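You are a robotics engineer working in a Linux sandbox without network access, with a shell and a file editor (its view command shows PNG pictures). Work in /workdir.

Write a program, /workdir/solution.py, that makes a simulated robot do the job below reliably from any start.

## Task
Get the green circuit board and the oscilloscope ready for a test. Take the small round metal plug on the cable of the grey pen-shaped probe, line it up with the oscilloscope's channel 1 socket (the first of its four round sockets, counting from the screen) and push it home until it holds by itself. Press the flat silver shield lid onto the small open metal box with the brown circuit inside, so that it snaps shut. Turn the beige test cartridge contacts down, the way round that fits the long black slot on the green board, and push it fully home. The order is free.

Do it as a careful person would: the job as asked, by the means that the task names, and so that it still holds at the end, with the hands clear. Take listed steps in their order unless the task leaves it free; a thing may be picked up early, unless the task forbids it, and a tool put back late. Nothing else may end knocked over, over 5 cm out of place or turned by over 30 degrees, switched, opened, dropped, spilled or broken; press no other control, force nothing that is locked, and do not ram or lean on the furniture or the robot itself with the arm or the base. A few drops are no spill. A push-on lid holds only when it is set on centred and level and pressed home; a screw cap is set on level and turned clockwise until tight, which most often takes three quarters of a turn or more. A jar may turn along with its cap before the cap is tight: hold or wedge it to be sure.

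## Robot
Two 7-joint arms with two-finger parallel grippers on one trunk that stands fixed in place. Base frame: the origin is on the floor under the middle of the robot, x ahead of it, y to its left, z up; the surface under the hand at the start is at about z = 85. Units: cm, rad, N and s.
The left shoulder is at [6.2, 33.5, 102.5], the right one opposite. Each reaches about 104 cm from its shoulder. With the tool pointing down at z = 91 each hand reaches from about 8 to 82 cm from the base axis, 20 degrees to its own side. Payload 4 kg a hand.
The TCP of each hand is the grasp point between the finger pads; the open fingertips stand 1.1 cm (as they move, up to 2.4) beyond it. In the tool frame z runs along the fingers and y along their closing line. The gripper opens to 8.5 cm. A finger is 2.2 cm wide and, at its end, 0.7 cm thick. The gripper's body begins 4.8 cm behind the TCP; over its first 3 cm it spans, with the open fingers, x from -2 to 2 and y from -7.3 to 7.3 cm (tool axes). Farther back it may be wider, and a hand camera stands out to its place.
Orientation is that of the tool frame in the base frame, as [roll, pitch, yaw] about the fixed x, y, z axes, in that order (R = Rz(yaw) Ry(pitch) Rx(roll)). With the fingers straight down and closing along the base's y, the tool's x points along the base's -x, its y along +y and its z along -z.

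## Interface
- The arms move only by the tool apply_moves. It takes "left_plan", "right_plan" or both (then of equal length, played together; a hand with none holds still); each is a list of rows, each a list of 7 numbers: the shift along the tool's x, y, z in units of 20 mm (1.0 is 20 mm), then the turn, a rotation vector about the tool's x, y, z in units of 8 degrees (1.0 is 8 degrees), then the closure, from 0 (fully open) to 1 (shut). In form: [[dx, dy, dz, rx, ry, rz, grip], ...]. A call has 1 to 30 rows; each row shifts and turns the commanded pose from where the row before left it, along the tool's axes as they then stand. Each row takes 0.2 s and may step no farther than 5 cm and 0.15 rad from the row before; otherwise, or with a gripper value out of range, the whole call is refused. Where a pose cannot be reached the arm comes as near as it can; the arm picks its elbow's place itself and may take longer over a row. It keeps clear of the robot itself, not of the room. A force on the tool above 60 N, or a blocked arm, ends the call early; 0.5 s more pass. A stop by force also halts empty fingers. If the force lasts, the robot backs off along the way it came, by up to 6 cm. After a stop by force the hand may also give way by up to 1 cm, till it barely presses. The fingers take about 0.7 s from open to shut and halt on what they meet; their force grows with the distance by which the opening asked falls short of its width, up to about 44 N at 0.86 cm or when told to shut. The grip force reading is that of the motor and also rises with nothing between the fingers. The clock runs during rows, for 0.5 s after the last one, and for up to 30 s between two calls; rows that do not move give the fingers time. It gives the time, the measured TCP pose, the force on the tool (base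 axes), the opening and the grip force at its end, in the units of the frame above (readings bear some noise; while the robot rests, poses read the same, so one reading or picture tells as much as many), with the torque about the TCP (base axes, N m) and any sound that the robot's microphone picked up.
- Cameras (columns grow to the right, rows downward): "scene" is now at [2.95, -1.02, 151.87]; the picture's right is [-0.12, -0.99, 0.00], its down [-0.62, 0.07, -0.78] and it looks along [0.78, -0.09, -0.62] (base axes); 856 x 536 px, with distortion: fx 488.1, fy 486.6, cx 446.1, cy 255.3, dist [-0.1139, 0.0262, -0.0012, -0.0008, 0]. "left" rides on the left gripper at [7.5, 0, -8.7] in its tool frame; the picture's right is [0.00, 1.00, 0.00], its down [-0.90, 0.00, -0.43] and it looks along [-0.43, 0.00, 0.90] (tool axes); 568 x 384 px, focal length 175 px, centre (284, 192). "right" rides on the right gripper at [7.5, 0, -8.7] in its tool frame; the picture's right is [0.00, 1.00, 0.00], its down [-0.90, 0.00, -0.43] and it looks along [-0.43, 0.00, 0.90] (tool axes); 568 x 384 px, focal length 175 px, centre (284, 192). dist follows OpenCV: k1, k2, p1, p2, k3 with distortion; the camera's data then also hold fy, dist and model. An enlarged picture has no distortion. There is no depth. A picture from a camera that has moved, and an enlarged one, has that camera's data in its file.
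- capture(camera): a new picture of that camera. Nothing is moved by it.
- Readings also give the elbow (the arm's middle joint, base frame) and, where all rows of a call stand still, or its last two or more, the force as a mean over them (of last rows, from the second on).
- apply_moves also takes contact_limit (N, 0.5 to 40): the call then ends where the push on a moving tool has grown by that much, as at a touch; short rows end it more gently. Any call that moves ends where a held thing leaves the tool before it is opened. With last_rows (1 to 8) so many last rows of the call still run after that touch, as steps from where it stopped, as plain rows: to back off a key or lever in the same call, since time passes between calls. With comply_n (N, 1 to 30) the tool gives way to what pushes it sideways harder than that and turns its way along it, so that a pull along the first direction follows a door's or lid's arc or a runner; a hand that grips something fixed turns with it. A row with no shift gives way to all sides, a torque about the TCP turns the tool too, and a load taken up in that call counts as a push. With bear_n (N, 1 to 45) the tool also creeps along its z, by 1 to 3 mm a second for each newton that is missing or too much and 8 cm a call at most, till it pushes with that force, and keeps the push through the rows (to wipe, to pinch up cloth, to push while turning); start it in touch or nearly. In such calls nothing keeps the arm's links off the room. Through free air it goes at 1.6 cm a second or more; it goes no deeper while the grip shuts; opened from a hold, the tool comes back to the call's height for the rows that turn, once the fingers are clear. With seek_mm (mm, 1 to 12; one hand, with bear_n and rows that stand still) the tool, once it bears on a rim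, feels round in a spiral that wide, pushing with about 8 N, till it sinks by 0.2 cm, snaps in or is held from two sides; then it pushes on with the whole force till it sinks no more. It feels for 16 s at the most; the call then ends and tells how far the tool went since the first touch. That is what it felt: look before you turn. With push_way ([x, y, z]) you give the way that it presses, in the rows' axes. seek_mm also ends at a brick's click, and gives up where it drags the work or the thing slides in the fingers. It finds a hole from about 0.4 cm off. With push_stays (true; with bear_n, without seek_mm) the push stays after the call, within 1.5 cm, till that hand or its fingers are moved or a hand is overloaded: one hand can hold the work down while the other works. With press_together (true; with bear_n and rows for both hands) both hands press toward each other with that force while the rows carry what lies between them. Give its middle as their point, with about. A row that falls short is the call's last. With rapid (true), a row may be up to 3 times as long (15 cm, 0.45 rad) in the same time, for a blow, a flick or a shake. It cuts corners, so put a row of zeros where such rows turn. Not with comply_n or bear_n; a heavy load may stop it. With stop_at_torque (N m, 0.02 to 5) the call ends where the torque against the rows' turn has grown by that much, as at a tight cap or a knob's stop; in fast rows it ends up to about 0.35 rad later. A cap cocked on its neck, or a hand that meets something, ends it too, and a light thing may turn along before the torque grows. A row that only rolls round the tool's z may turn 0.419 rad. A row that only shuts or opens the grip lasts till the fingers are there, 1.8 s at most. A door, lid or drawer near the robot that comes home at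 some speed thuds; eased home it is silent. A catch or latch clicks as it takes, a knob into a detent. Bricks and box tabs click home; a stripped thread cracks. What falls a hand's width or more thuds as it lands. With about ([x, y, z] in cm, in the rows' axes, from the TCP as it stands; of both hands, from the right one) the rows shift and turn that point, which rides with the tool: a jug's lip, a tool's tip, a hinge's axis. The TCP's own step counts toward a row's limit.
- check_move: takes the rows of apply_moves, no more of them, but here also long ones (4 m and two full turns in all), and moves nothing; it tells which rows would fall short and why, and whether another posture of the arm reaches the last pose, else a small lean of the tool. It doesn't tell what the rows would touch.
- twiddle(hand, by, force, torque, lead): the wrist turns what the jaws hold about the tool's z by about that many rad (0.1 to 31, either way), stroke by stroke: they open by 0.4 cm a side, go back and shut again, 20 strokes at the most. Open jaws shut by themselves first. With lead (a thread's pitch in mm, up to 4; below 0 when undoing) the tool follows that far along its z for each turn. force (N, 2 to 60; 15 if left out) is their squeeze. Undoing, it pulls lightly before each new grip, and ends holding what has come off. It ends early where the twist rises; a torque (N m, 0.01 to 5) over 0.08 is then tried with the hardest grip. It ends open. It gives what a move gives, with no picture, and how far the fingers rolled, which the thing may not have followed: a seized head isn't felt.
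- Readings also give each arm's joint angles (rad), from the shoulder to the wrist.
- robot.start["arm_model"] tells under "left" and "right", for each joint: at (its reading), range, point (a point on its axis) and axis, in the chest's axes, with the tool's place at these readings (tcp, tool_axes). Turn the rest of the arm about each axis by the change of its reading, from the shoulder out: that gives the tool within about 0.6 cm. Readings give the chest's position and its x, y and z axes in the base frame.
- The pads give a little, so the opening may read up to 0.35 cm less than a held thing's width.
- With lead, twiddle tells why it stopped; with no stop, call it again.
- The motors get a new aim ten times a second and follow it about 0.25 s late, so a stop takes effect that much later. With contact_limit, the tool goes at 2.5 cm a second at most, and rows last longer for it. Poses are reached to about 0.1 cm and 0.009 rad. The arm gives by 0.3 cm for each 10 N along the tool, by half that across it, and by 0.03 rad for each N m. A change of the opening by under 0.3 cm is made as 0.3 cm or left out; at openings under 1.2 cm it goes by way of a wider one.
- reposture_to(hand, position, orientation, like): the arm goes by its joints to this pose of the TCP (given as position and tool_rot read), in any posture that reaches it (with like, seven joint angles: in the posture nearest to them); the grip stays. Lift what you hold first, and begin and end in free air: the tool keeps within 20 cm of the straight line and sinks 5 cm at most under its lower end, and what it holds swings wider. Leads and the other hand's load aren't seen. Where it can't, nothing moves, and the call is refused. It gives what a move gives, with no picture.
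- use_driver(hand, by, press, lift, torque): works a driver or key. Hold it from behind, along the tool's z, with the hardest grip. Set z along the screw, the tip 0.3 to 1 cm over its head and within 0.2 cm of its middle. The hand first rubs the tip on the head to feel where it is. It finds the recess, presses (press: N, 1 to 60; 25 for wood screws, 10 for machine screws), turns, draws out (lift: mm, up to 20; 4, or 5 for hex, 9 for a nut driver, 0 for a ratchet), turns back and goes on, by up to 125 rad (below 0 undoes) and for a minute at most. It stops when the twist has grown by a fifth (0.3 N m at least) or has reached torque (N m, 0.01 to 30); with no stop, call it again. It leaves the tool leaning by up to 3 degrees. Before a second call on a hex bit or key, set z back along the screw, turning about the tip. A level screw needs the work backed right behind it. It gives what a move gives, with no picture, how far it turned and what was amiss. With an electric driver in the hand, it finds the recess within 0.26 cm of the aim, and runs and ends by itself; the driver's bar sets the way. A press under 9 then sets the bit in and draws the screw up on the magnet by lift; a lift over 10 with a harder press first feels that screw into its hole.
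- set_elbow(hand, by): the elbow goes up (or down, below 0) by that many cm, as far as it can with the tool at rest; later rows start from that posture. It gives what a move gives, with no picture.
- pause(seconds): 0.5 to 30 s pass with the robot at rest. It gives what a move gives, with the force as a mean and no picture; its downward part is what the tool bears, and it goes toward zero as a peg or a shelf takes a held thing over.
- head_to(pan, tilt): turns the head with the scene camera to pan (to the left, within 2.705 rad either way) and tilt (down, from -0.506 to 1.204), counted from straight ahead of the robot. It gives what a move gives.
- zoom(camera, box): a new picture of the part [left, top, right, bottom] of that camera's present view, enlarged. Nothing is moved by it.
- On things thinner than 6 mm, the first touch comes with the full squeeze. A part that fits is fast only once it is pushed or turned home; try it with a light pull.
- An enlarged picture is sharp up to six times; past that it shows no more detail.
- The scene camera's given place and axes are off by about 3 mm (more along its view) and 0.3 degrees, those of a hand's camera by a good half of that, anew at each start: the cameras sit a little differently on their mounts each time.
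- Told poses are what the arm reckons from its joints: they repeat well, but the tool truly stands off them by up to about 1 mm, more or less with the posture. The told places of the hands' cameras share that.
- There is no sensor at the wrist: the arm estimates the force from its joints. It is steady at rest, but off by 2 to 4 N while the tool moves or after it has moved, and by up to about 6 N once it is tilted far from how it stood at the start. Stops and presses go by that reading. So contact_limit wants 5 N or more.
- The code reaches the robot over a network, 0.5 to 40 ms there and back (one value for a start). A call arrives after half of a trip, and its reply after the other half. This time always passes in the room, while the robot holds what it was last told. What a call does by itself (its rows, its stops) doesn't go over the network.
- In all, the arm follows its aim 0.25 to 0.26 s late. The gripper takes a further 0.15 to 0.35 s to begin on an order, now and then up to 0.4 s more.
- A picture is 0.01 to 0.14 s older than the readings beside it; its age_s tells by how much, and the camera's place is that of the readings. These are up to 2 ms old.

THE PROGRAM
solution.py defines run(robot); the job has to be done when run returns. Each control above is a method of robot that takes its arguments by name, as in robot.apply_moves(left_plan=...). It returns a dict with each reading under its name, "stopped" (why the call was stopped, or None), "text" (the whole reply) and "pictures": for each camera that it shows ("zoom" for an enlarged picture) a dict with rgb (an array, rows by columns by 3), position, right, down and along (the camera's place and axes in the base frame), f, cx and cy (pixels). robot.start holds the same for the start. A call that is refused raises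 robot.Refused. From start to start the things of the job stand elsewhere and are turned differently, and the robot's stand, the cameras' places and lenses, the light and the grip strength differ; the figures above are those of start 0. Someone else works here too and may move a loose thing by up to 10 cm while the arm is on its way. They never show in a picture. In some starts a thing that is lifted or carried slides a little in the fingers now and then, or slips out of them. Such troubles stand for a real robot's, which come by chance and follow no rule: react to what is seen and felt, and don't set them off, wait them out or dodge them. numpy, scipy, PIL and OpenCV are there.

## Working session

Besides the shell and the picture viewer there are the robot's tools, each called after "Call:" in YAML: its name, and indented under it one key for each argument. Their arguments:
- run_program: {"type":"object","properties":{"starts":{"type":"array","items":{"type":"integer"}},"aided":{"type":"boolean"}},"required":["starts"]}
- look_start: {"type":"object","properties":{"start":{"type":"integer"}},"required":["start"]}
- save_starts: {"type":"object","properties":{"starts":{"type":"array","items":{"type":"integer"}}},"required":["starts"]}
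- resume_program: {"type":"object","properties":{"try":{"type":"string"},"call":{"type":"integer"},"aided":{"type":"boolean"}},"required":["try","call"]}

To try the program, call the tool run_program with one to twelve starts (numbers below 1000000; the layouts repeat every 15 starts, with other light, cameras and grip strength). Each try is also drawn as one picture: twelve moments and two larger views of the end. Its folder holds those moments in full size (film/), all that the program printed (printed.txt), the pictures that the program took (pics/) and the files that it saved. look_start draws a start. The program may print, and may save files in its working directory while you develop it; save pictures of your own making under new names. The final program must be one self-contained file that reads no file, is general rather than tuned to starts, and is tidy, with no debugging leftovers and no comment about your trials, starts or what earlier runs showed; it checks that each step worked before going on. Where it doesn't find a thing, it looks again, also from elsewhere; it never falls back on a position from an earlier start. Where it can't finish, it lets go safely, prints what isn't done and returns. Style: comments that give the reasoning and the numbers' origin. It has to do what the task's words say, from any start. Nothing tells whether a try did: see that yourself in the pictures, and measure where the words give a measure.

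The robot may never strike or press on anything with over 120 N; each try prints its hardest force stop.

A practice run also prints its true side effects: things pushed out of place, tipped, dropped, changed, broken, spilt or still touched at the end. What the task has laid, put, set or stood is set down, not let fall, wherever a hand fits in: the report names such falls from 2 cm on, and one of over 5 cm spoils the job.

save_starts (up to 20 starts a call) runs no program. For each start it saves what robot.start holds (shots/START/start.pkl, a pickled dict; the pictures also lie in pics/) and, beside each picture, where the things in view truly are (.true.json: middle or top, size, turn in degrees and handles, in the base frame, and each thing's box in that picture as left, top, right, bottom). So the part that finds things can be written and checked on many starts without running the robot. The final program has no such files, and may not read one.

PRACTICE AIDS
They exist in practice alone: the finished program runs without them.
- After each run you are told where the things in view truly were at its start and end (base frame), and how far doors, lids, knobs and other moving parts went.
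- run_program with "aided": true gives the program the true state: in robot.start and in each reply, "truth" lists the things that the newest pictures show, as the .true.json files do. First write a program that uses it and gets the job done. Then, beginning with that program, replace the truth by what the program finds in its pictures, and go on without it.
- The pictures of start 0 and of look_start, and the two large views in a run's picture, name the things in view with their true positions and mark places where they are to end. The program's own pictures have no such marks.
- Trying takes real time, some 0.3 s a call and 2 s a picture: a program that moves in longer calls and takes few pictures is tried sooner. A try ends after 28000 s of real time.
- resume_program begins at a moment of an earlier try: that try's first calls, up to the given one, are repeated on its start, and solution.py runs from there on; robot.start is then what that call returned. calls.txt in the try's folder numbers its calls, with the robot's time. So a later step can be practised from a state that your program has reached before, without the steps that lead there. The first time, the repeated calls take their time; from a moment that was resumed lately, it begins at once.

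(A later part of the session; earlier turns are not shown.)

```bash
cd /workdir && cat dev/p3_job.py
```

```text
# ---------------------------------------------------------------------------
# The job
# ---------------------------------------------------------------------------

CLEAR = 104.0                        # a height of the TCP that clears all things in mid bench
RESTING = (1, 1, 0.3, 0.2, 0.2, 10)  # slack of a part on the bench: it lies level
HELD = (0.5, 0.5, 0.5, 5, 5, 5)      # and of one that may have slid in the fingers
MATCH = 0.62                         # a true fit matches more of the edges than this

LID_SEAT = shift(0, 0, 0.3)                          # the shut lid's top, from the box's rim
CARD_TIP = shift(-4.3, 0, 0)                         # in the cartridge's frame
UPRIGHT = axes(Z, -X)                                # contacts down; its label says "to the gold edge"
PLUG_TIP = shift(2.97, 0, 0)


class Trouble(Exception):
    """A step did not go as it should."""


class Job:
    def __init__(self, robot):
        self.rig = Rig(robot)
        self.left, self.right = self.rig.left, self.rig.right
        self.places = {}   # the latest pose of each part that has been found
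        self.tiles = []    # the head's latest pictures of the bench

    # -- moving ------------------------------------------------------------

    def go(self, hand, goal, step=4.0, **options):
        stopped = hand.move(goal, step, **options)
        if stopped:
            raise Trouble(f"the {hand.name} hand was stopped: {stopped}")
        if norm(place(hand.pose) - place(goal)) > 0.7:
            raise Trouble(f"the {hand.name} hand cannot reach {place(goal).round()}")

    @staticmethod
    def raised(pose):
        """Drawn back along the fingers and up, to the height that clears the bench."""
        way = Z - pose[:3, 2]
        return shift(way / way[2] * max(CLEAR - pose[2, 3], 0)) @ pose

    def travel(self, hand, goal):
        """Go to a pose; if it is far, over the top of the things between."""
        if norm(place(goal)[:2] - place(hand.aim)[:2]) > 14:
            if hand.aim[2, 3] < CLEAR - 1:
                self.go(hand, self.raised(hand.aim))
            self.go(hand, self.raised(goal))
        self.go(hand, goal, 3.0)

    def park(self, hand):
        """Beside the trunk, out of the head's view and of the other hand's way."""
        goal = shift(28, 55 * hand.side, 115) @ tool(30 * hand.side, 10)
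        if norm(place(hand.pose) - place(goal)) > 1:
            self.travel(hand, goal)

    # -- looking -----------------------------------------------------------

    def calibrate(self, hand):
        """Find where the camera sits on its mount from how it sees its own fingers."""
        slack = (0.3, 0.3, 0.3, 0.01, 0.01, 0.01)
        for x, y in ((38, 35), (34, 25), (36, 45)):   # over the bare front of the bench
            self.go(hand, shift(x, y * hand.side, 112) @ tool(0, 35))
            view = hand.look(carried(hand.pose, -0.5 * Z), 10)
            fingers, _ = fit(view, finger_edges, hand.pose, slack, 0.6)
            fingers, match = fit(view, finger_edges, fingers, slack, 0.3)
            if match > 0.8:
                hand.camera = inv(fingers) @ view.pose
                return

    def survey(self):
        """Picture the whole bench with the head, in six overlapping tiles."""
        for hand in (self.left, self.right):
            self.park(hand)
        ways = [turn(pan * Z) @ turn(tilt * Y) for tilt, side in ((38, 1), (54, -1))
                for pan in (-34 * side, 0, 34 * side)]
        self.tiles = [self.rig.look(self.rig.head_place + 100 * way[:3, 0], 46) for way in ways]

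    def whereabouts(self, part, passed=()):
        """Where a part was last seen; the head's pictures tell it to about 1 cm."""
        for again in (False, True):
            if part not in self.places:
                if again or not self.tiles:
                    self.survey()
                pose = locate(self.tiles, part, (64, 0), (32, 75), passed)
                if pose is not None:
                    self.places[part] = pose
        if part not in self.places:
            raise Trouble(f"the {part.name} is nowhere to be seen")
        return self.places[part]

    def measure(self, hand, part, guess):
        """A resting part's exact pose from a close picture, or None."""
        view = hand.look(carried(guess, part.middle), part.span)
        guesses = [guess, guess @ turn(180 * Z)] if part is LID else [guess]
        pose, match = max((fit(view, part.edges, g, RESTING) for g in guesses), key=lambda f: f[1])
        if match < MATCH or abs(pose[2, 3] - part.height) > 0.6:
            return None
        self.places[part] = shift(place(pose)) @ turn(heading(pose[:, 0]) * Z)
        return self.places[part]

    def inspect(self, hand, part, vantage):
        """Bring a hand to `vantage(pose)` over a part and measure the part from there.

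        The part may have been moved meanwhile, so the hand first searches round
        the place and follows; failing that, the head looks over the bench anew.
        """
        passed = []
        for attempt in range(6):
            guess = self.whereabouts(part, passed)
            self.travel(hand, vantage(guess) @ shift(0, 0.7 * (attempt % 3), -0.7 * (attempt % 3)))
            seen = locate([hand.look(carried(guess, part.middle), 26)], part, place(guess), (11, 11))
            if seen is not None and norm(place(seen) - place(guess)) > 1.8:
                self.places[part] = seen
                continue
            pose = None if seen is None else self.measure(hand, part, seen)
            if pose is not None:
                return pose
            if seen is None or attempt % 2:
                passed = [place(guess)] if attempt % 2 and not passed else []
                del self.places[part]
                self.tiles = []
        raise Trouble(f"the {part.name} cannot be made out")

    def check_grip(self, hand):
        """Measure how the held part lies in the fingers; it may have slid."""
        part = hand.load
        view = hand.look(carried(hand.pose @ hand.grip, part.middle), part.held_span)
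        pose, match = fit(view, part.edges, hand.pose @ hand.grip, HELD)
        if match < MATCH + 0.15:
            # The pads leave it free to shift along the tool's x and z and to pivot about y.
            slid = [hand.pose @ shift(x, 0, z) @ turn(pivot * Y) @ hand.grip
                    for x in (-0.4, 0, 0.4) for z in (-0.4, 0, 0.4, 0.8) for pivot in (-7, 0, 7)]
            pose, match = max((fit(view, part.edges, g, HELD) for g in slid), key=lambda f: f[1])
        if match < MATCH - 0.15:
            raise Trouble(f"the {part.name} does not show in the {hand.name} hand")
        hand.grip = inv(hand.pose) @ pose

    # -- taking and letting go ---------------------------------------------

    def seize(self, hand, part, pose, width, opening):
        """Shut the fingers toward `opening`; they must stop at the part's `width`."""
        hand.open_to(opening)
        if abs(hand.reading("opening") - width) > 0.35:   # what the pads may give
            raise Trouble(f"the {hand.name} hand missed the {part.name}")
        hand.load, hand.taken, hand.width = part, hand.pose, width
        hand.grip = inv(hand.pose) @ pose
        hand.grip[1, 3] = 0   # the jaws centre it

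    def pick(self, hand, part, grasp, width, gap, opening):
        """Take a part from the bench; `grasp(pose)` gives the tool's pose for it."""
        hand.open_to(width + gap)
        pose = self.inspect(hand, part, lambda pose: grasp(pose) @ shift(-2, 0, -8))
        self.go(hand, grasp(pose) @ shift(0, 0, -3.5), 2.0)
        pose = self.measure(hand, part, pose)
        if pose is None:
            raise Trouble(f"the {part.name} is no longer under the hand")
        self.go(hand, grasp(pose) @ shift(0, 0, -2), 1.0)
        self.go(hand, grasp(pose), 0.5, contact_limit=8)
        self.seize(hand, part, pose, width, opening)
        self.go(hand, shift(0, 0, 1.5) @ hand.aim, 0.8)

    def release(self, hand, back=5):
        """Open a little wider than the part and draw back along the fingers."""
        hand.open_to(min(hand.reading("opening") + (0.6 if hand.width > 7 else 1.6), OPEN))
        hand.load = None
        hand.move(hand.pose @ shift(0, 0, -back), 1.5)

    def lay_back(self, hand):
        """Set the load down on the bench under the place where it was taken."""
        self.travel(hand, shift(0, 0, 3) @ hand.taken)
        hand.move(shift(*place(hand.aim)[:2], TABLE) @ shift(-place(hand.aim)) @ hand.aim, 0.5, contact_limit=5)
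        self.release(hand)

    # -- pushing home ------------------------------------------------------

    def press(self, hand, way, force, unloaded):
        """Push on along `way` up to a force or a snap. The arm gives 0.3 cm for 5 N."""
        for _ in range(14):
            missing = force + (hand.force - unloaded) @ way
            if self.rig.snapped or missing < 1.5:
                break
            if hand.push_to(shift(way * np.clip(missing / 20, 0.15, 0.4)) @ hand.aim):
                break

    def ease(self, hand):
        """Take the push off, so that the hand does not lurch when it lets go."""
        hand.push_to(hand.pose, 0.4)

    def line_up(self, hand, target, way):
        """Bring the held part to 0.3 cm short of `target`.

        Several short moves one way let the aim make up for the joints' friction.
        """
        self.go(hand, shift(-1.6 * way) @ target @ inv(hand.grip), 1.5)
        self.check_grip(hand)
        for gap in (1.0, 0.6, 0.3):
            self.go(hand, shift(-gap * way) @ target @ inv(hand.grip), 0.3)

    def insert(self, hand, target, way, entered, home, force):
        """Push the held part in; at `target` its tip is level with the mouth.

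        Under a light push it is `entered` cm in unless it sits on the rim, and
        `home` cm in when it has snapped.
        """
        def depth():
            return (place(hand.pose @ hand.grip) - place(target)) @ way

        self.line_up(hand, target, way)
        unloaded, start = hand.force, hand.aim
        self.rig.snapped = False
        self.press(hand, way, 11, unloaded)
        if depth() < entered and not self.rig.snapped:
            self.ease(hand)
            hand.play(hand.rest(2), bear_n=12, seek_mm=3, push_way=(hand.pose[:3, :3].T @ way).tolist())
            hand.aim = hand.pose
        if depth() >= entered:
            self.press(hand, way, force, unloaded)
        if self.rig.snapped and depth() > home - 0.35:
            return self.ease(hand)
        hand.move(shift(-1.2 * way) @ start, 0.4)
        raise Trouble(f"the {hand.load.name} did not go home")

    # -- the lid -----------------------------------------------------------

    def lid_grasp(self, lid, turned):
        """Fingers down over two opposite edges, their tips 1 mm above the mat."""
        width = 7.36 if turned % 180 else 5.62
        return lid @ shift(0, 0, fingertips(width) - 0.3) @ tool(turned)

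    def shut_lid(self):
        hand = self.left
        if hand.load is None:
            # 0.75 cm short of its width the jaws give about 27 N, which the thin lid bears.
            self.pick(hand, LID, lambda pose: min((self.lid_grasp(pose, t) for t in (90, -90)), key=hand.strain),
                      7.36, 1.1, 6.6)
            self.go(hand, shift(0, 0, 2.5) @ hand.aim, 1.5)
            self.check_grip(hand)

        def seat(box):
            return min((box @ LID_SEAT @ turn(t * Z) for t in (0, 180)),
                       key=lambda pose: hand.strain(pose @ inv(hand.grip)))

        # Drawn back 6 cm, the lid leaves the camera a free view straight down into the box.
        box = self.inspect(hand, BOX, lambda box: shift(0, 0, 2.5) @ seat(box) @ inv(hand.grip) @ shift(-7, 0, 0))
        self.line_up(hand, shift(0, 0, 0.15) @ seat(box), -Z)
        unloaded, start = hand.force, hand.aim
        self.rig.snapped = False
        self.press(hand, -Z, 36, unloaded)
        if not self.rig.snapped:
            hand.move(shift(0, 0, 1.5) @ start, 0.4)
            raise Trouble("the lid did not snap shut")
        self.ease(hand)
        self.release(hand)

    # -- the cartridge -----------------------------------------------------

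    def cartridge_grasp(self, cartridge):
        """By its two narrow sides, leaning back 33 degrees: for reach, and to leave its top free."""
        return cartridge @ shift(-0.4, 0, 1.37) @ tool(0, 33)

    def top_grasp(self, slot):
        """The right hand's pose on the cartridge: by its faces, from the top.

        Of the two ways round and the leans along the slot, it takes the most
        upright one that reaches the slot.
        """
        seated = slot @ UPRIGHT @ inv(CARD_TIP)
        grasps = [shift(2.25, 0, 0) @ axes(side * Y, -X) @ turn(lean * Y)
                  for lean in range(5, 36, 3) for side in (1, -1)]
        return min(grasps, key=lambda grasp: max(self.right.strain(seated @ grasp), 0.93))

    def hand_over(self):
        """Pass the cartridge from the left hand to the right, over the bare front of the bench."""
        left, right = self.left, self.right
        grasp = self.top_grasp(self.whereabouts(SLOT))
        if grasp[1, 0] > 0:
            meeting = shift(40, 4, 93) @ turn(-90 * Z) @ turn(-30 * Y) @ turn(-10 * X)
        else:
            meeting = shift(46, 0, 100) @ turn(-60 * Z) @ turn(-45 * Y) @ turn(-60 * X)
        right.open_to(3.5)
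        self.travel(right, meeting @ shift(8, 0, 0) @ grasp)
        self.go(left, shift(0, 8, 0) @ meeting @ inv(left.grip))
        self.check_grip(left)
        self.go(left, meeting @ inv(left.grip), 2.0)
        self.check_grip(left)
        cartridge = left.pose @ left.grip
        self.go(right, cartridge @ shift(4.5, 0, 0) @ grasp, 1.5)
        self.go(right, cartridge @ grasp, 0.5, contact_limit=8)
        self.seize(right, CARTRIDGE, cartridge, 1.4, 0)
        self.release(left)
        self.check_grip(right)
        self.park(left)

    def seat_cartridge(self):
        left, right = self.left, self.right
        if right.load is None:
            if left.load is None:
                # Opened no wider than this, the fingers stay clear of the power supply beside it.
                self.pick(left, CARTRIDGE, self.cartridge_grasp, 7.2, 0.65, 0)
                self.go(left, shift(-4, -2, 4.5) @ left.aim, 2.0)
                self.check_grip(left)
            self.hand_over()

        def mouth(slot):
            return slot @ UPRIGHT @ inv(CARD_TIP)

        def vantage(slot):
            # Drawn back along the slot, the cartridge leaves the camera a free view of it.
            over = mouth(slot) @ inv(right.grip)
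            back = -7.5 * np.sign(over[:3, 0] @ slot[:3, 1]) * slot[:3, 1]
            return shift(back + 2.5 * Z) @ over

        slot = self.inspect(right, SLOT, vantage)
        self.insert(right, mouth(slot), -Z, 0.17, 0.86, 30)
        self.release(right)

    # -- the plug ----------------------------------------------------------

    def plug_grasp(self, plug, lean):
        """By the dark body, from behind, the fingers' lower corners just off the bench."""
        tips = shift(0.8, 0, 1.1 * np.sin(np.radians(lean)) - 0.6)
        return plug @ tips @ tool(0, lean) @ shift(0, 0, -fingertips(1.48))

    def hold_scope(self, socket):
        """Press on the oscilloscope's top: it slides at 11 N, and the plug needs 20."""
        hand = self.left
        tops = [socket @ shift(4.3, 2.8, 14.4) @ tool(-25, lean) @ shift(0, 0, -fingertips(0))
                for lean in range(40, 66, 2)]
        top = min(tops, key=lambda pose: max(hand.strain(pose), 0.93))
        hand.open_to(0)
        self.travel(hand, shift(-8, 4, 6) @ top)
        self.go(hand, shift(0, 0, 2.5) @ top, 2.0)
        unloaded = hand.force
        if not hand.move(shift(0, 0, -1.5) @ top, 0.4, contact_limit=6):
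            raise Trouble("the left hand did not meet the oscilloscope's top")
        self.rig.snapped = False
        self.press(hand, -Z, 34, unloaded)

    def connect_plug(self):
        hand = self.right
        socket = self.whereabouts(SOCKET)
        if hand.load is None:
            # The least lean that reaches the socket keeps the hand highest over the board.
            pushed = socket @ shift(3.5, 0, 0) @ inv(PLUG_TIP)
            lean = min(range(40, 66), key=lambda t: max(hand.strain(self.plug_grasp(pushed, t)), 1))
            self.pick(hand, PLUG, lambda pose: self.plug_grasp(pose, lean), 1.48, 1.7, 0)
            self.check_grip(hand)
            # The cable has to pass in front of the soldering iron that stands between.
            self.go(hand, shift(56, place(hand.aim)[1] + 6, 101) @ tool(0, lean))
            self.go(hand, shift(55, place(socket)[1] - 26, 101) @ tool(0, lean))
            self.go(hand, shift(68, place(socket)[1] - 3, 101) @ tool(0, lean))

        def mouth(socket):
            return socket @ inv(PLUG_TIP)

        socket = self.inspect(hand, SOCKET, lambda socket: mouth(socket) @ shift(-5, 0, 5) @ inv(hand.grip))
        self.hold_scope(socket)
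        self.go(hand, mouth(socket) @ shift(-3, 0, 2) @ inv(hand.grip), 1.5)
        socket = self.measure(hand, SOCKET, socket)
        if socket is None:
            raise Trouble("the socket is no longer in front of the plug")
        self.insert(hand, mouth(socket), socket[:3, 0], 0.35, 1.25, 30)
        self.release(hand, 3)
        self.go(hand, shift(-2, 0, 6) @ hand.aim, 2.0)
        self.left.move(shift(0, 0, 3) @ self.left.pose, 0.8)

    # -- the whole ---------------------------------------------------------

    def recover(self):
        """After trouble: see what the hands still hold, and get the empty ones clear."""
        for hand in (self.left, self.right):
            hand.aim = hand.pose
            if hand.load and abs(hand.reading("opening") - hand.width) > 0.35:
                self.places.pop(hand.load, None)
                self.tiles = []
                hand.load = None
            if hand.load is None and hand.pose[2, 3] < CLEAR + 2:
                hand.open_to(min(hand.reading("opening") + 0.6, OPEN))
                hand.move(shift(0, 0, 3) @ self.raised(hand.pose), 1.5)

    def attempt(self, step):
        for _ in range(4):
            try:
                step()
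                return True
            except Trouble as trouble:
                print(f"Trouble: {trouble}.")
                self.recover()
        for hand in (self.left, self.right):
            if hand.load:
                self.lay_back(hand)
        return False


def run(robot):
    job = Job(robot)
    for hand in (job.left, job.right):
        job.calibrate(hand)
        job.park(hand)
    # The plug comes last, so that its cable never lies in the way.
    steps = {"shutting the lid": job.shut_lid, "seating the cartridge": job.seat_cartridge,
             "connecting the plug": job.connect_plug}
    undone = [name for name, step in steps.items() if not job.attempt(step)]
    for hand in (job.left, job.right):
        hand.move(shift(-8, 0, 2) @ job.raised(hand.aim))
    print("Not done: " + ", ".join(undone) + "." if undone else "All three steps are done.")
```

```bash
cd /workdir && cat dev/dbg.py; cat dev/lab.py; cat dev/vm.py
```

```text
# ------------------------------------------------------------ development only
import pickle as _pk, traceback as _tb
np.set_printoptions(precision=2, suppress=True, linewidth=200)
_S = dict(n=0, rig=None, calls=0, fits=[])
def _six(p): return np.r_[place(p), turn_between(np.eye(4), p)]
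def _t(): return '%5.1f' % _S['rig'].readings['time']
_call = Rig.call
def call(self, control, **a):
    _S['rig'] = self; _S['calls'] += 1
    r = _call(self, control, **a)
    extra = [l for l in r['text'].split('\n') if any(k in l for k in ('heard', 'reach', 'short', 'seek', 'sank', 'felt', 'slid'))]
    if r['stopped'] or extra: print(_t(), '  call', _S['calls'], 'STOP' if r['stopped'] else '', r['stopped'] or '', extra)
    return r
Rig.call = call
_zoom = Rig.zoom
def zoom(self, *a):
    _S['calls'] += 1
    return _zoom(self, *a)
Rig.zoom = zoom
_look = Hand.look
def look(self, point, span):
    v = _look(self, point, span); _S['n'] += 1; v.n = _S['n']; v.tcp = self.pose; v.hand = self.name; _S['fits'] = []; _S['view'] = v
    return v
Hand.look = look
def _keep(tag, **more):
    v = _S['view']
    _pk.dump(dict(rgb=v.rgb.astype(np.uint8), f=v.f, cx=v.centre[0], cy=v.centre[1], pose=v.pose, tcp=v.tcp, hand=v.hand, fits=_S['fits'], **more), open(f'v_{v.n:02d}_{tag}.pkl', 'wb'))
_fit = fit
def fit(view, outline, guess, slack, reach=0.3):
    p, q = _fit(view, outline, guess, slack, reach); _S['fits'].append((guess, p, q)); return p, q
_locate = locate
def locate(views, part, centre, reach, passed=()):
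    p = _locate(views, part, centre, reach, passed)
    s = search(views, part, place(p), (.1, .1), .1, [heading(p[:, 0])])[1] if p is not None else 0
    print(_t(), 'locate', part.name, 'head' if len(views) > 1 else f'v{views[0].n}', None if p is None else np.r_[place(p)[:2], heading(p[:, 0])], '%.2f' % s)
    if len(views) == 1: _keep('wide_' + part.name, centre=centre)
    return p
_measure = Job.measure
def measure(self, hand, part, guess):
    p = _measure(self, hand, part, guess); _keep('at_' + part.name, result=p)
    print(_t(), 'measure', part.name, f"v{_S['n']}", None if p is None else np.r_[place(p), heading(p[:, 0])], 'match', np.array([f[2] for f in _S['fits']]))
    return p
Job.measure = measure
_cg = Job.check_grip
def check_grip(self, hand):
    old = hand.grip
    try: _cg(self, hand)
    finally:
        _keep('held_' + hand.load.name + '_' + hand.name, old=old, grip=hand.grip)
        d = hand.grip @ inv(old)
        print(_t(), 'grip', hand.name, hand.load.name, f"v{_S['n']}", 'moved(tool axes)', place(hand.grip) - place(old), turn_between(np.eye(4), d), 'match %.2f' % max(f[2] for f in _S['fits']), len(_S['fits']), 'open', hand.reading('opening'))
Job.check_grip = check_grip
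_lu = Job.line_up
def line_up(self, hand, target, way):
    _S['target'] = None; _lu(self, hand, target, way); _S['target'] = (hand, target)
    print(_t(), 'lined up: call', _S['calls'], _off(hand), 'twist %.0f strain %.2f' % (hand.swing_and_yaw(hand.pose)[2], hand.strain(hand.pose)))
Job.line_up = line_up
def _off(hand):
    h, target = _S['target']; p = hand.pose @ hand.grip
    tip = {CARTRIDGE: CARD_TIP, PLUG: PLUG_TIP}.get(hand.load, np.eye(4))
    return _six(inv(target @ tip) @ p @ tip)
_pt = Hand.push_to
def push_to(self, goal, step=.2, **o):
    r = _pt(self, goal, step, **o)
    if _S.get('pressing'): print(_t(), '   push', self.name, _off(self) if self.load else place(self.pose), 'F', self.force - _S['un'], 'T', np.array(self.reading('wrist_torque')))
    return r
Hand.push_to = push_to
_press = Job.press
def press(self, hand, way, force, unloaded):
    _S['pressing'] = True; _S['un'] = unloaded
    try: _press(self, hand, way, force, unloaded)
    finally: _S['pressing'] = False
Job.press = press
_ease = Job.ease
def ease(self, hand):
    _ease(self, hand); print(_t(), '   eased', _off(hand), 'F', hand.force - _S['un'])
    if self.rig.snapped:
        old = hand.grip
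        try: self.check_grip(hand)
        except Trouble: pass
        print(_t(), '   HOME by sight', hand.load.name, _off(hand)); hand.grip = old
Job.ease = ease
_cal = Job.calibrate
def calibrate(self, hand):
    _cal(self, hand); print(_t(), 'camera', hand.name, place(hand.camera) - place(HAND_CAMERA), 'match %.2f' % _S['fits'][-1][2])
Job.calibrate = calibrate
_seize = Job.seize
def seize(self, hand, part, pose, width, opening):
    try: _seize(self, hand, part, pose, width, opening)
    finally: print(_t(), 'seize', part.name, 'call', _S['calls'], 'opening', hand.reading('opening'), 'grip', hand.reading('grip_force'), 'F', hand.force, 'off centre %.2f' % place(inv(hand.pose) @ pose)[1])
Job.seize = seize
_run = run
def run(robot):
    try: _run(robot)
    except Exception: print(_tb.format_exc())
import sys,pickle,glob,time
sys.path.insert(0,'/workdir/dev')
exec(open('/workdir/dev/p1_core.py').read())
import os
if os.path.exists('/workdir/dev/p2_vision.py'): exec(open('/workdir/dev/p2_vision.py').read())
from vm import mont
np.set_printoptions(precision=3,suppress=True,linewidth=170)
RUNS=sorted(glob.glob('/workdir/runs/01[78]_start*'),key=lambda r:int(r.split('start')[1])%15)
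def load(run,name):
    d=pickle.load(open(f'{run}/v_{name}.pkl','rb')); v=View(d,d['pose']); v.state=d['state']; return v
def tcp(v,h):
    p=shift(v.state[h+'_position']); p[:3,:3]=Rotation.from_euler('xyz',v.state[h+'_tool_rot']).as_matrix(); return p
def truth(run): return pickle.load(open(f'{run}/v_truth.pkl','rb'))
def back(v,pix,point,normal):
    d=v.pose[:3,:3]@np.r_[(np.asarray(pix)+.5-v.centre)/v.f,1]; o=place(v.pose)
    return o+d*((np.asarray(point)-o)@normal)/(d@normal)
def draw(view,outline,pose,k=1,reach=.04):
    P=np.array(outline(carried(inv(pose),place(view.pose))),float); n,q,ok=trace(view,pose,P,reach)
    im=cv2.resize(view.rgb.astype(np.uint8),None,fx=k,fy=k,interpolation=cv2.INTER_CUBIC)
    for a,b,o in zip(view.pixels(carried(pose,P[:,:3]-.6*P[:,3:6])),view.pixels(carried(pose,P[:,:3]+.6*P[:,3:6])),ok):
        cv2.line(im,tuple((((a+.5)*k-.5)*16).astype(int).tolist()),tuple((((b+.5)*k-.5)*16).astype(int).tolist()),(0,255,0) if o else (255,0,0),1,cv2.LINE_AA,4)
    return im
def six(p): return np.r_[place(p),turn_between(np.eye(4),p)]
def refine(items,model,dims,free,rounds=3,reach=.12):
    """items: list of [views,guess,slack]; joint fit of the poses and of the model's dims"""
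    dims=dict(dims); ch=np.zeros((len(items),6)); mv=lambda i,c: items[i][1]@shift(c[:3])@turn(c[3:])
    for r in np.geomspace(reach,.04,rounds):
        for it in range(3):
            A=np.eye(len(free))*1e-2; B=np.zeros(len(free)); keep=[]; allr=[]
            for i,(views,g,sl) in enumerate(items):
                M=[]
                for v in views:
                    eye=carried(inv(mv(i,ch[i])),place(v.pose)); P=np.array(model(eye,**dims),float); M.append((v,eye,len(P))+trace(v,mv(i,ch[i]),P,r))
                def res(c,d,cache={}):
                    out=[]
                    for v,eye,n,nr,q,ok in M:
                        P=np.array(model(eye,**d),float)
                        if len(P)!=n: return None
                        pts=carried(mv(i,c),P[ok,:3]); out.append(((v.pixels(pts)-q)*nr).sum(1)*v.depth(pts)/v.f)
                    return np.concatenate(out)
                r0=res(ch[i],dims); s=max(r/4,.012); w=1/(1+(r0/s)**2)**2/s**2; allr.append(r0)
                Jp=np.array([(res(ch[i]+e*1e-4,dims)-r0)/1e-4 for e in np.eye(6)]).T
                Jd=np.array([(res(ch[i],{**dims,k:dims[k]+1e-5})-r0)/1e-5 for k in free]).T.reshape(len(r0),len(free))
                pr=(.3/np.array(sl,float))**2; H=Jp.T@(Jp*w[:,None])+np.diag(pr); b=Jp.T@(w*r0)+pr*ch[i]; C=Jp.T@(Jd*w[:,None])
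                A+=Jd.T@(Jd*w[:,None])-C.T@np.linalg.solve(H,C); B+=Jd.T@(w*r0)-C.T@np.linalg.solve(H,b); keep.append((H,b,C))
            dd=-np.linalg.solve(A,B) if free else np.zeros(0)
            for k,x in zip(free,dd): dims[k]+=x
            for i,(H,b,C) in enumerate(keep): ch[i]-=np.linalg.solve(H,b+C@dd)
    allr=np.concatenate(allr); print({k:round(float(x),3) for k,x in dims.items()},'med',np.median(abs(allr)).round(4),'n',len(allr))
    return dims,[mv(i,c) for i,c in enumerate(ch)]
_C={}
def cal(run,h):
    if (run,h) not in _C:
        v=load(run,'fingers_'+h); v.pose=HAND_CAMERA; p,q=fit(v,finger_edges,np.eye(4),[.3,.3,.3,.01,.01,.01],.6); p,q=fit(v,finger_edges,p,[.3,.3,.3,.01,.01,.01],.3); _C[run,h]=inv(p)@HAND_CAMERA
    return _C[run,h]
def cview(run,name):
    h='left' if name[:3] in('lid','box','car') else 'right'; v=load(run,name); v.pose=tcp(v,h)@cal(run,h); v.tcp=tcp(v,h); return v
FLAT=[1,1,.3,.2,.2,10]
import sys,pickle,cv2,numpy as np,glob
def mont(items,cols,w,fn='/workdir/view/m.png'):
    ims=[]
    for name,im in items:
        im=cv2.resize(np.ascontiguousarray(im).astype(np.uint8),(w,int(w*im.shape[0]/im.shape[1])),interpolation=cv2.INTER_AREA if w<im.shape[1] else cv2.INTER_CUBIC)[...,::-1].copy()
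        cv2.putText(im,name,(3,13),0,.45,(0,0,0),3); cv2.putText(im,name,(3,13),0,.45,(0,255,255),1); ims.append(im)
    h=max(i.shape[0] for i in ims); ims=[np.pad(i,((0,h-i.shape[0]),(0,0),(0,0))) for i in ims]
    while len(ims)%cols: ims.append(ims[0]*0)
    cv2.imwrite(fn,np.vstack([np.hstack(ims[i:i+cols]) for i in range(0,len(ims),cols)]))
if __name__=='__main__':
    mont([(f.replace('runs/','').replace('.pkl',''),pickle.load(open(f,'rb'))['rgb']) for f in sys.argv[3:]],int(sys.argv[1]),int(sys.argv[2]))
```

Call:
run_program:
  starts: [0,16,4]

```text
start 0: the program ran to its end; ended at 351 s after 255 calls; force stops 0; side effects: probe plug is still touched; picture: runs/019_start0/film.png
truly, at the start (base frame, cm): probe plug middle [71.3, -54.0, 85.7], turned -90.0 degrees; oscilloscope middle [96.7, 7.8, 94.3], turned -90.0 degrees; modulator box middle [64.5, 37.0, 86.4], turned -173.0 degrees; circuit board middle [57.8, 4.2, 86.3], turned -84.0 degrees; scrap tin middle [48.5, -14.0, 87.0], turned -90.0 degrees; reset button middle [48.4, -4.1, 86.7], slid to -0.0 (shut 0.0, open 0.2); board power switch middle [47.0, 10.9, 87.3], slid to 0.0 (shut 0.0, open 0.5)
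truly, at the end (base frame, cm): probe plug middle [85.6, 5.3, 98.0], turned -85.0 degrees; oscilloscope middle [101.3, 8.3, 94.3], turned -80.0 degrees; modulator box middle [64.5, 36.9, 86.4], turned -173.0 degrees; circuit board middle [57.8, 4.2, 86.3], turned -84.0 degrees; auto button middle [97.6, -2.6, 99.2], slid to -0.0 (shut 0.0, open 0.2); frequency button middle [93.4, 21.3, 98.4], slid to -0.0 (shut 0.0, open 0.2); volts knob middle [96.5, 0.6, 94.0], turned to 0.0 degrees (shut 0.0, open 270.0); peak volts button middle [93.4, 21.3, 96.4], slid to -0.0 (shut 0.0, open 0.2); timebase knob middle [97.1, -3.1, 94.0], turned to 0.0 degrees (shut 0.0, open 270.0); run stop button middle [98.2, -6.0, 99.2], slid to -0.0 (shut 0.0, open 0.2); trace up button middle [93.4, 21.3, 94.4], slid to -0.0 (shut 0.0, open 0.2); trace down button middle [93.4, 21.3, 92.4], slid to -0.0 (shut 0.0, open 0.2); trigger level knob middle [97.7, -6.6, 94.0], turned to 135.0 degrees (shut 0.0, open 270.0); oscilloscope power button middle [93.7, 19.9, 88.0], slid to -0.0 (shut 0.0, open 0.2); wound wire tangle middle [87.1, -12.9, 90.0], turned -90.0 degrees; glass middle [87.1, -12.9, 89.1], turned -90.0 degrees
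truly, parts that move: reset button slides from 0 (shut) to 2 (open) mm: -0 at the start, -0 to -0 on the way, -0 at the end; board power switch slides from 0 (shut) to 5 (open) mm: 0 at the start, 0 to 0 on the way, 0 at the end; output button slides from 0 (shut) to 2 (open) mm: -0 at the start, -0 to -0 on the way, -0 at the end; channel switch slides from 0 (shut) to 4 (open) mm: -0 at the start, -0 to -0 on the way, 0 at the end; oscilloscope power button slides from 0 (shut) to 2 (open) mm: -0 at the start, -0 to -0 on the way, -0 at the end; voltage dial turns from 0 (shut) to 270 (open) degrees: 0 at the start, 0 to 0 on the way, 0 at the end; extractor switch turns from 0 (shut) to 24 (open) degrees: -0 at the start, -0 to -0 on the way, -0 at the end; volts knob turns from 0 (shut) to 270 (open) degrees: 0 at the start, 0 to 0 on the way, 0 at the end
 right hand cannot reach [90.  5. 90.].
323.6 locate socket v39 [95.14  5.2  10.  ] 0.80
323.6 measure socket v40 [95.01  5.18 88.39  9.91] match [0.94]
331.5   call 240 STOP stopped in row 10 (left hand): the force on the tool changed by as much as was asked; the commanded pose now lies on the row's line, as far along as the tool got []
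332.8    push left [ 96.85   9.27 104.13] F [0.5 1.5 3.7] T [-0.23 -0.23 -0.05]
334.1    push left [ 96.84   9.28 104.12] F [-0.7  1.7  6.3] T [-0.21 -0.22 -0.03]
335.4    push left [ 96.83   9.28 104.11] F [-1.1  1.6  8.7] T [-0.23 -0.27 -0.01]
336.8    push left [ 96.82   9.28 104.1 ] F [-2.3  2.1 11. ] T [-0.26 -0.28 -0.04]
338.1    push left [ 96.8    9.27 104.08] F [-2.5  2.2 13.9] T [-0.24 -0.28 -0.05]
339.4    push left [ 96.79   9.28 104.07] F [-3.7  2.5 16.3] T [-0.25 -0.3  -0.04]
340.7    push left [ 96.78   9.28 104.06] F [-4.7  2.7 18.3] T [-0.25 -0.29 -0.05]
342.1    push left [ 96.77   9.28 104.05] F [-5.2  2.6 21. ] T [-0.26 -0.32 -0.03]
343.9   call 249 STOP stopped in row 4 (left hand): the arm was blocked; the commanded pose is now the measured one []
343.9    push left [ 96.84   9.28 104.05] F [-0.8  1.1  1.4] T [-0.29 -0.26 -0.1 ]
345.2 measure socket v41 [95.05  5.15 88.27  9.95] match [0.93]
347.0   call 252   ['right hand out of reach, approached as far as the arm can: row 2 (row 2: joint 4 at its end (1 is at the shoulder); short by 1.2 cm and 0.017 rad)']
Trouble: the right hand cannot reach [89.  5. 90.].
351.4   call 255   ['right hand out of reach, approached as far as the arm can: row 4 (row 4: the arm would meet the other arm; short by 3.0 cm and 0.0 rad)']
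Traceback (most recent call last):
  File "solution.py", line 1039, in run
    try: _run(robot)
         ~~~~^^^^^^^
  File "solution.py", line 940, in run
    undone = [name for name, step in steps.items() if not job.attempt(step)]
                                                          ~~~~~~~~~~~^^^^^^
  File "solution.py", line 928, in attempt
    self.lay_back(hand)
    ~~~~~~~~~~~~~^^^^^^
  File "solution.py", line 707, in lay_back
    self.travel(hand, shift(0, 0, 3) @ hand.taken)
    ~~~~~~~~~~~^^^^^^^^^^^^^^^^^^^^^^^^^^^^^^^^^^^
  File "solution.py", line 583, in travel
    self.go(hand, self.raised(hand.aim))
    ~~~~~~~^^^^^^^^^^^^^^^^^^^^^^^^^^^^^
  File "solution.py", line 571, in go
    raise Trouble(f"the {hand.name} hand cannot reach {place(goal).round()}")
<run_path>.Trouble: the right hand cannot reach [ 82.   6. 104.]

start 16: the program ran to its end; ended at 449 s after 309 calls; force stops 0; side effects: none; picture: runs/019_start16/film.png
truly, at the start (base frame, cm): probe plug middle [71.3, -54.0, 85.7], turned -90.0 degrees; oscilloscope middle [96.7, 7.8, 94.3], turned -90.0 degrees; modulator box middle [52.3, 31.7, 86.4], turned 60.0 degrees; circuit board middle [66.7, 5.6, 86.3], turned -90.0 degrees; scrap tin middle [48.5, -14.0, 87.0], turned -90.0 degrees; reset button middle [56.5, -1.7, 86.7], slid to -0.0 (shut 0.0, open 0.2); pulled capacitor middle [54.6, 16.8, 85.5], turned 105.0 degrees; board power switch middle [56.6, 13.3, 87.3], slid to 0.0 (shut 0.0, open 0.5); pulled capacitor middle [56.0, 19.9, 85.5], turned -56.0 degrees
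truly, at the end (base frame, cm): probe plug middle [94.0, 4.0, 88.2], turned -77.0 degrees; oscilloscope middle [101.6, 7.7, 94.3], turned -78.0 degrees; modulator box middle [52.3, 31.7, 86.4], turned 60.0 degrees; circuit board middle [66.5, 5.2, 86.3], turned -90.0 degrees; frequency button middle [93.2, 20.4, 98.4], slid to -0.0 (shut 0.0, open 0.2); peak volts button middle [93.2, 20.4, 96.4], slid to -0.0 (shut 0.0, open 0.2); auto button middle [98.2, -3.4, 99.2], slid to -0.0 (shut 0.0, open 0.2); trace up button middle [93.2, 20.4, 94.4], slid to -0.0 (shut 0.0, open 0.2); volts knob middle [97.0, -0.2, 94.0], turned to 0.0 degrees (shut 0.0, open 270.0); trace down button middle [93.2, 20.4, 92.4], slid to -0.0 (shut 0.0, open 0.2); run stop button middle [98.9, -6.7, 99.2], slid to -0.0 (shut 0.0, open 0.2); timebase knob middle [97.7, -3.9, 94.0], turned to 0.0 degrees (shut 0.0, open 270.0); test cartridge middle [60.0, 4.4, 89.9], turned -90.0 degrees; oscilloscope power button middle [93.5, 19.1, 88.0], slid to -0.0 (shut 0.0, open 0.2); trigger level knob middle [98.5, -7.3, 94.0], turned to 135.0 degrees (shut 0.0, open 270.0); wound wire tangle middle [87.1, -12.9, 90.0], turned -90.0 degrees
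truly, parts that move: reset button slides from 0 (shut) to 2 (open) mm: -0 at the start, -0 to -0 on the way, -0 at the end; board power switch slides from 0 (shut) to 5 (open) mm: 0 at the start, 0 to 0 on the way, 0 at the end; channel switch slides from 0 (shut) to 4 (open) mm: 0 at the start, 0 to 0 on the way, 0 at the end; output button slides from 0 (shut) to 2 (open) mm: -0 at the start, -0 to -0 on the way, -0 at the end; voltage dial turns from 0 (shut) to 270 (open) degrees: 0 at the start, 0 to 0 on the way, 0 at the end; extractor switch turns from 0 (shut) to 24 (open) degrees: -0 at the start, -0 to -0 on the way, -0 at the end; oscilloscope power button slides from 0 (shut) to 2 (open) mm: -0 at the start, -0 to -0 on the way, -0 at the end; volts knob turns from 0 (shut) to 270 (open) degrees: 0 at the start, 0 to 0 on the way, 0 at the end
2    push right [ 0.07 -0.16  0.04  0.3  -0.38  0.25] F [-9.5 -2.4  1.5] T [ 0.07  0.04 -0.12]
412.0    eased [-1.09 -0.48 -0.02  0.68 -1.11  0.18] F [ 0.3 -0.4  0.3]
425.7   call 291   ['right hand out of reach, approached as far as the arm can: row 2 (row 2: joint 4, 5 at its end (1 is at the shoulder); short by 0.0 cm and 0.0 rad)']
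426.6   call 292   ['right hand out of reach, approached as far as the arm can: row 2 (row 2: joint 4 at its end (1 is at the shoulder); short by 0.4 cm and 0.0 rad)']
426.6    push right [ 0.39 -0.   -0.26  0.94 -0.87  0.47] F [-8.  -1.1 -0.6] T [ 0.16 -0.23 -0.11]
428.0    push right [ 0.54 -0.02 -0.29  1.03 -1.16  0.73] F [-10.7  -1.8  -0.4] T [ 0.15 -0.32 -0.13]
428.7   call 294   ['right hand out of reach, approached as far as the arm can: row 1 (row 1: joint 4 at its end (1 is at the shoulder); short by 0.4 cm and 0.0 rad)']
428.7    push right [ 0.54 -0.02 -0.29  1.03 -1.16  0.73] F [-10.7  -1.7  -0.6] T [ 0.14 -0.34 -0.14]
430.1    push right [ 0.58 -0.02 -0.29  1.1  -1.27  0.53] F [-13.4  -1.9  -0.1] T [ 0.11 -0.26 -0.13]
430.9   call 296   ['right hand out of reach, approached as far as the arm can: row 1 (row 1: joint 4 at its end (1 is at the shoulder); short by 0.4 cm and 0.0 rad)']
430.9    push right [ 0.58 -0.02 -0.29  1.1  -1.27  0.53] F [-13.3  -2.1  -0.3] T [ 0.13 -0.27 -0.11]
432.4    push right [ 0.68 -0.02 -0.26  1.15 -1.38  0.86] F [-18.5  -3.2   0.4] T [-0.02 -0.2  -0.12]
433.2   call 298   ['right hand out of reach, approached as far as the arm can: row 1 (row 1: joint 4 at its end (1 is at the shoulder); short by 0.4 cm and 0.0 rad)']
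433.2    push right [ 0.68 -0.02 -0.26  1.15 -1.38  0.86] F [-18.3  -3.1   0.3] T [-0.03 -0.18 -0.12]
434.6    push right [ 0.97 -0.02 -0.29  1.32 -1.95  1.04] F [-14.3  -0.5   0.2] T [ 0.05 -0.1  -0.12]
435.3   call 300   ['right hand out of reach, approached as far as the arm can: row 1 (row 1: joint 4 at its end (1 is at the shoulder); short by 0.4 cm and 0.0 rad)']
435.3    push right [ 0.97 -0.02 -0.29  1.32 -1.95  1.04] F [-14.2  -0.8   0.1] T [ 0.07 -0.12 -0.07]
436.9   call 301   ['heard: snap']
436.9    push right [ 1.1   0.01 -0.25  1.33 -2.17  1.16] F [-16.1  -1.   -0.1] T [ 0.07 -0.11 -0.06]
439.5    eased [-1.12 -0.51 -0.25  1.66 -4.17  1.48] F [10.6  3.9 -2.6]
439.5 grip right plug v44 moved(tool axes) [-0.   -0.01  0.01] [-1.34 -0.05 -1.94] match 0.86 1 open 1.48
439.5    HOME by sight plug [-1.12 -0.48 -0.26 -0.69 -4.13  1.72]
All three steps are done.

start 4: the program ran to its end; ended at 552 s after 389 calls; force stops 0; side effects: scope was pushed out of place; probe plug is still touched; picture: runs/019_start4/film.png
truly, at the start (base frame, cm): probe plug middle [71.3, -54.0, 85.7], turned -90.0 degrees; oscilloscope middle [96.6, 7.8, 94.3], turned -90.0 degrees; modulator box middle [47.4, 6.1, 86.4], turned 178.0 degrees; circuit board middle [75.7, 7.9, 86.3], turned 6.0 degrees; scrap tin middle [48.5, -14.0, 87.0], turned -90.0 degrees; power connector middle [54.7, 14.7, 86.2], turned -161.0 degrees
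truly, at the end (base frame, cm): probe plug middle [89.7, 5.1, 94.3], turned -79.0 degrees; oscilloscope middle [103.3, 8.7, 94.3], turned -76.0 degrees; modulator box middle [47.4, 6.1, 86.4], turned 178.0 degrees; circuit board middle [75.8, 7.8, 86.3], turned 6.0 degrees; volts knob middle [98.9, 0.7, 94.0], turned to 0.0 degrees (shut 0.0, open 270.0); auto button middle [100.3, -2.5, 99.2], slid to -0.0 (shut 0.0, open 0.2); frequency button middle [94.5, 21.1, 98.4], slid to -0.0 (shut 0.0, open 0.2); peak volts button middle [94.5, 21.1, 96.4], slid to -0.0 (shut 0.0, open 0.2); timebase knob middle [99.8, -3.0, 94.0], turned to 0.0 degrees (shut 0.0, open 270.0); trace up button middle [94.5, 21.1, 94.4], slid to -0.0 (shut 0.0, open 0.2); run stop button middle [101.1, -5.8, 99.2], slid to -0.0 (shut 0.0, open 0.2); trace down button middle [94.5, 21.1, 92.4], slid to -0.0 (shut 0.0, open 0.2); trigger level knob middle [100.6, -6.4, 94.0], turned to 135.0 degrees (shut 0.0, open 270.0); oscilloscope power button middle [94.9, 19.8, 88.0], slid to -0.0 (shut 0.0, open 0.2); wound wire tangle middle [87.1, -12.9, 90.0], turned -90.0 degrees; glass middle [87.1, -12.9, 89.1], turned -90.0 degrees
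truly, parts that move: output button slides from 0 (shut) to 2 (open) mm: -0 at the start, -0 to -0 on the way, -0 at the end; extractor switch turns from 0 (shut) to 24 (open) degrees: -0 at the start, -0 to -0 on the way, -0 at the end; voltage dial turns from 0 (shut) to 270 (open) degrees: 0 at the start, 0 to 0 on the way, 0 at the end; auto button slides from 0 (shut) to 2 (open) mm: -0 at the start, -0 to -0 on the way, -0 at the end; run stop button slides from 0 (shut) to 2 (open) mm: -0 at the start, -0 to -0 on the way, -0 at the end; volts knob turns from 0 (shut) to 270 (open) degrees: 0 at the start, 0 to 0 on the way, 0 at the end; timebase knob turns from 0 (shut) to 270 (open) degrees: 0 at the start, 0 to 0 on the way, 0 at the end; trigger level knob turns from 0 (shut) to 270 (open) degrees: 135 at the start, 135 to 135 on the way, 135 at the end
[-0.06 -0.06 -0.34]
522.5    push left [ 98.7    9.35 104.16] F [-2.1  1.3  6.2] T [-0.07 -0.09 -0.37]
523.8    push left [ 98.69   9.36 104.15] F [-2.6  1.3  9.1] T [-0.07 -0.1  -0.35]
525.1    push left [ 98.68   9.36 104.14] F [-3.9  1.7 11.2] T [-0.06 -0.12 -0.36]
526.4    push left [ 98.67   9.36 104.13] F [-4.5  1.6 14. ] T [-0.03 -0.13 -0.39]
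527.7    push left [ 98.67   9.36 104.12] F [-7.7  2.8 16.6] T [-0.03 -0.09 -0.43]
530.1    push left [ 98.66   9.36 104.12] F [-8.7  2.9 19.5] T [-0.01 -0.04 -0.43]
531.4    push left [ 98.67   9.36 104.12] F [-8.8  2.7 19.3] T [-0.01 -0.06 -0.41]
532.7    push left [ 98.67   9.36 104.12] F [-8.7  2.8 19.3] T [-0.01 -0.07 -0.43]
534.1    push left [ 98.67   9.36 104.12] F [-8.6  2.8 19.4] T [ 0.   -0.05 -0.45]
535.4    push left [ 98.67   9.36 104.12] F [-8.7  2.9 19.4] T [-0.02 -0.06 -0.45]
536.7    push left [ 98.67   9.36 104.12] F [-8.8  2.7 19.4] T [-0.01 -0.07 -0.43]
538.0    push left [ 98.67   9.36 104.12] F [-8.6  2.7 19.4] T [-0.01 -0.05 -0.43]
539.3    push left [ 98.67   9.36 104.12] F [-8.5  2.8 19.3] T [-0.01 -0.07 -0.46]
540.8 measure socket v46 [97.23  5.15 88.28 13.67] match [0.93]
542.1 grip right plug v47 moved(tool axes) [-0.   -0.01  0.01] [ 0.92 -0.28  0.96] match 0.79 1 open 1.48
546.7   call 386   ['right hand out of reach, approached as far as the arm can: row 1 (row 1: joint 4 at its end (1 is at the shoulder); short by 0.5 cm and 0.0 rad)']
Trouble: the right hand cannot reach [93.  5. 90.].
551.6   call 389   ['right hand out of reach, approached as far as the arm can: row 3 (row 3: the arm would meet the other arm; short by 3.2 cm and 0.0 rad)']
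Traceback (most recent call last):
  File "solution.py", line 1039, in run
    try: _run(robot)
         ~~~~^^^^^^^
  File "solution.py", line 940, in run
    undone = [name for name, step in steps.items() if not job.attempt(step)]
                                                          ~~~~~~~~~~~^^^^^^
  File "solution.py", line 928, in attempt
    self.lay_back(hand)
    ~~~~~~~~~~~~~^^^^^^
  File "solution.py", line 707, in lay_back
    self.travel(hand, shift(0, 0, 3) @ hand.taken)
    ~~~~~~~~~~~^^^^^^^^^^^^^^^^^^^^^^^^^^^^^^^^^^^
  File "solution.py", line 583, in travel
    self.go(hand, self.raised(hand.aim))
    ~~~~~~~^^^^^^^^^^^^^^^^^^^^^^^^^^^^^
  File "solution.py", line 571, in go
    raise Trouble(f"the {hand.name} hand cannot reach {place(goal).round()}")
<run_path>.Trouble: the right hand cannot reach [ 85.   6. 104.]
```

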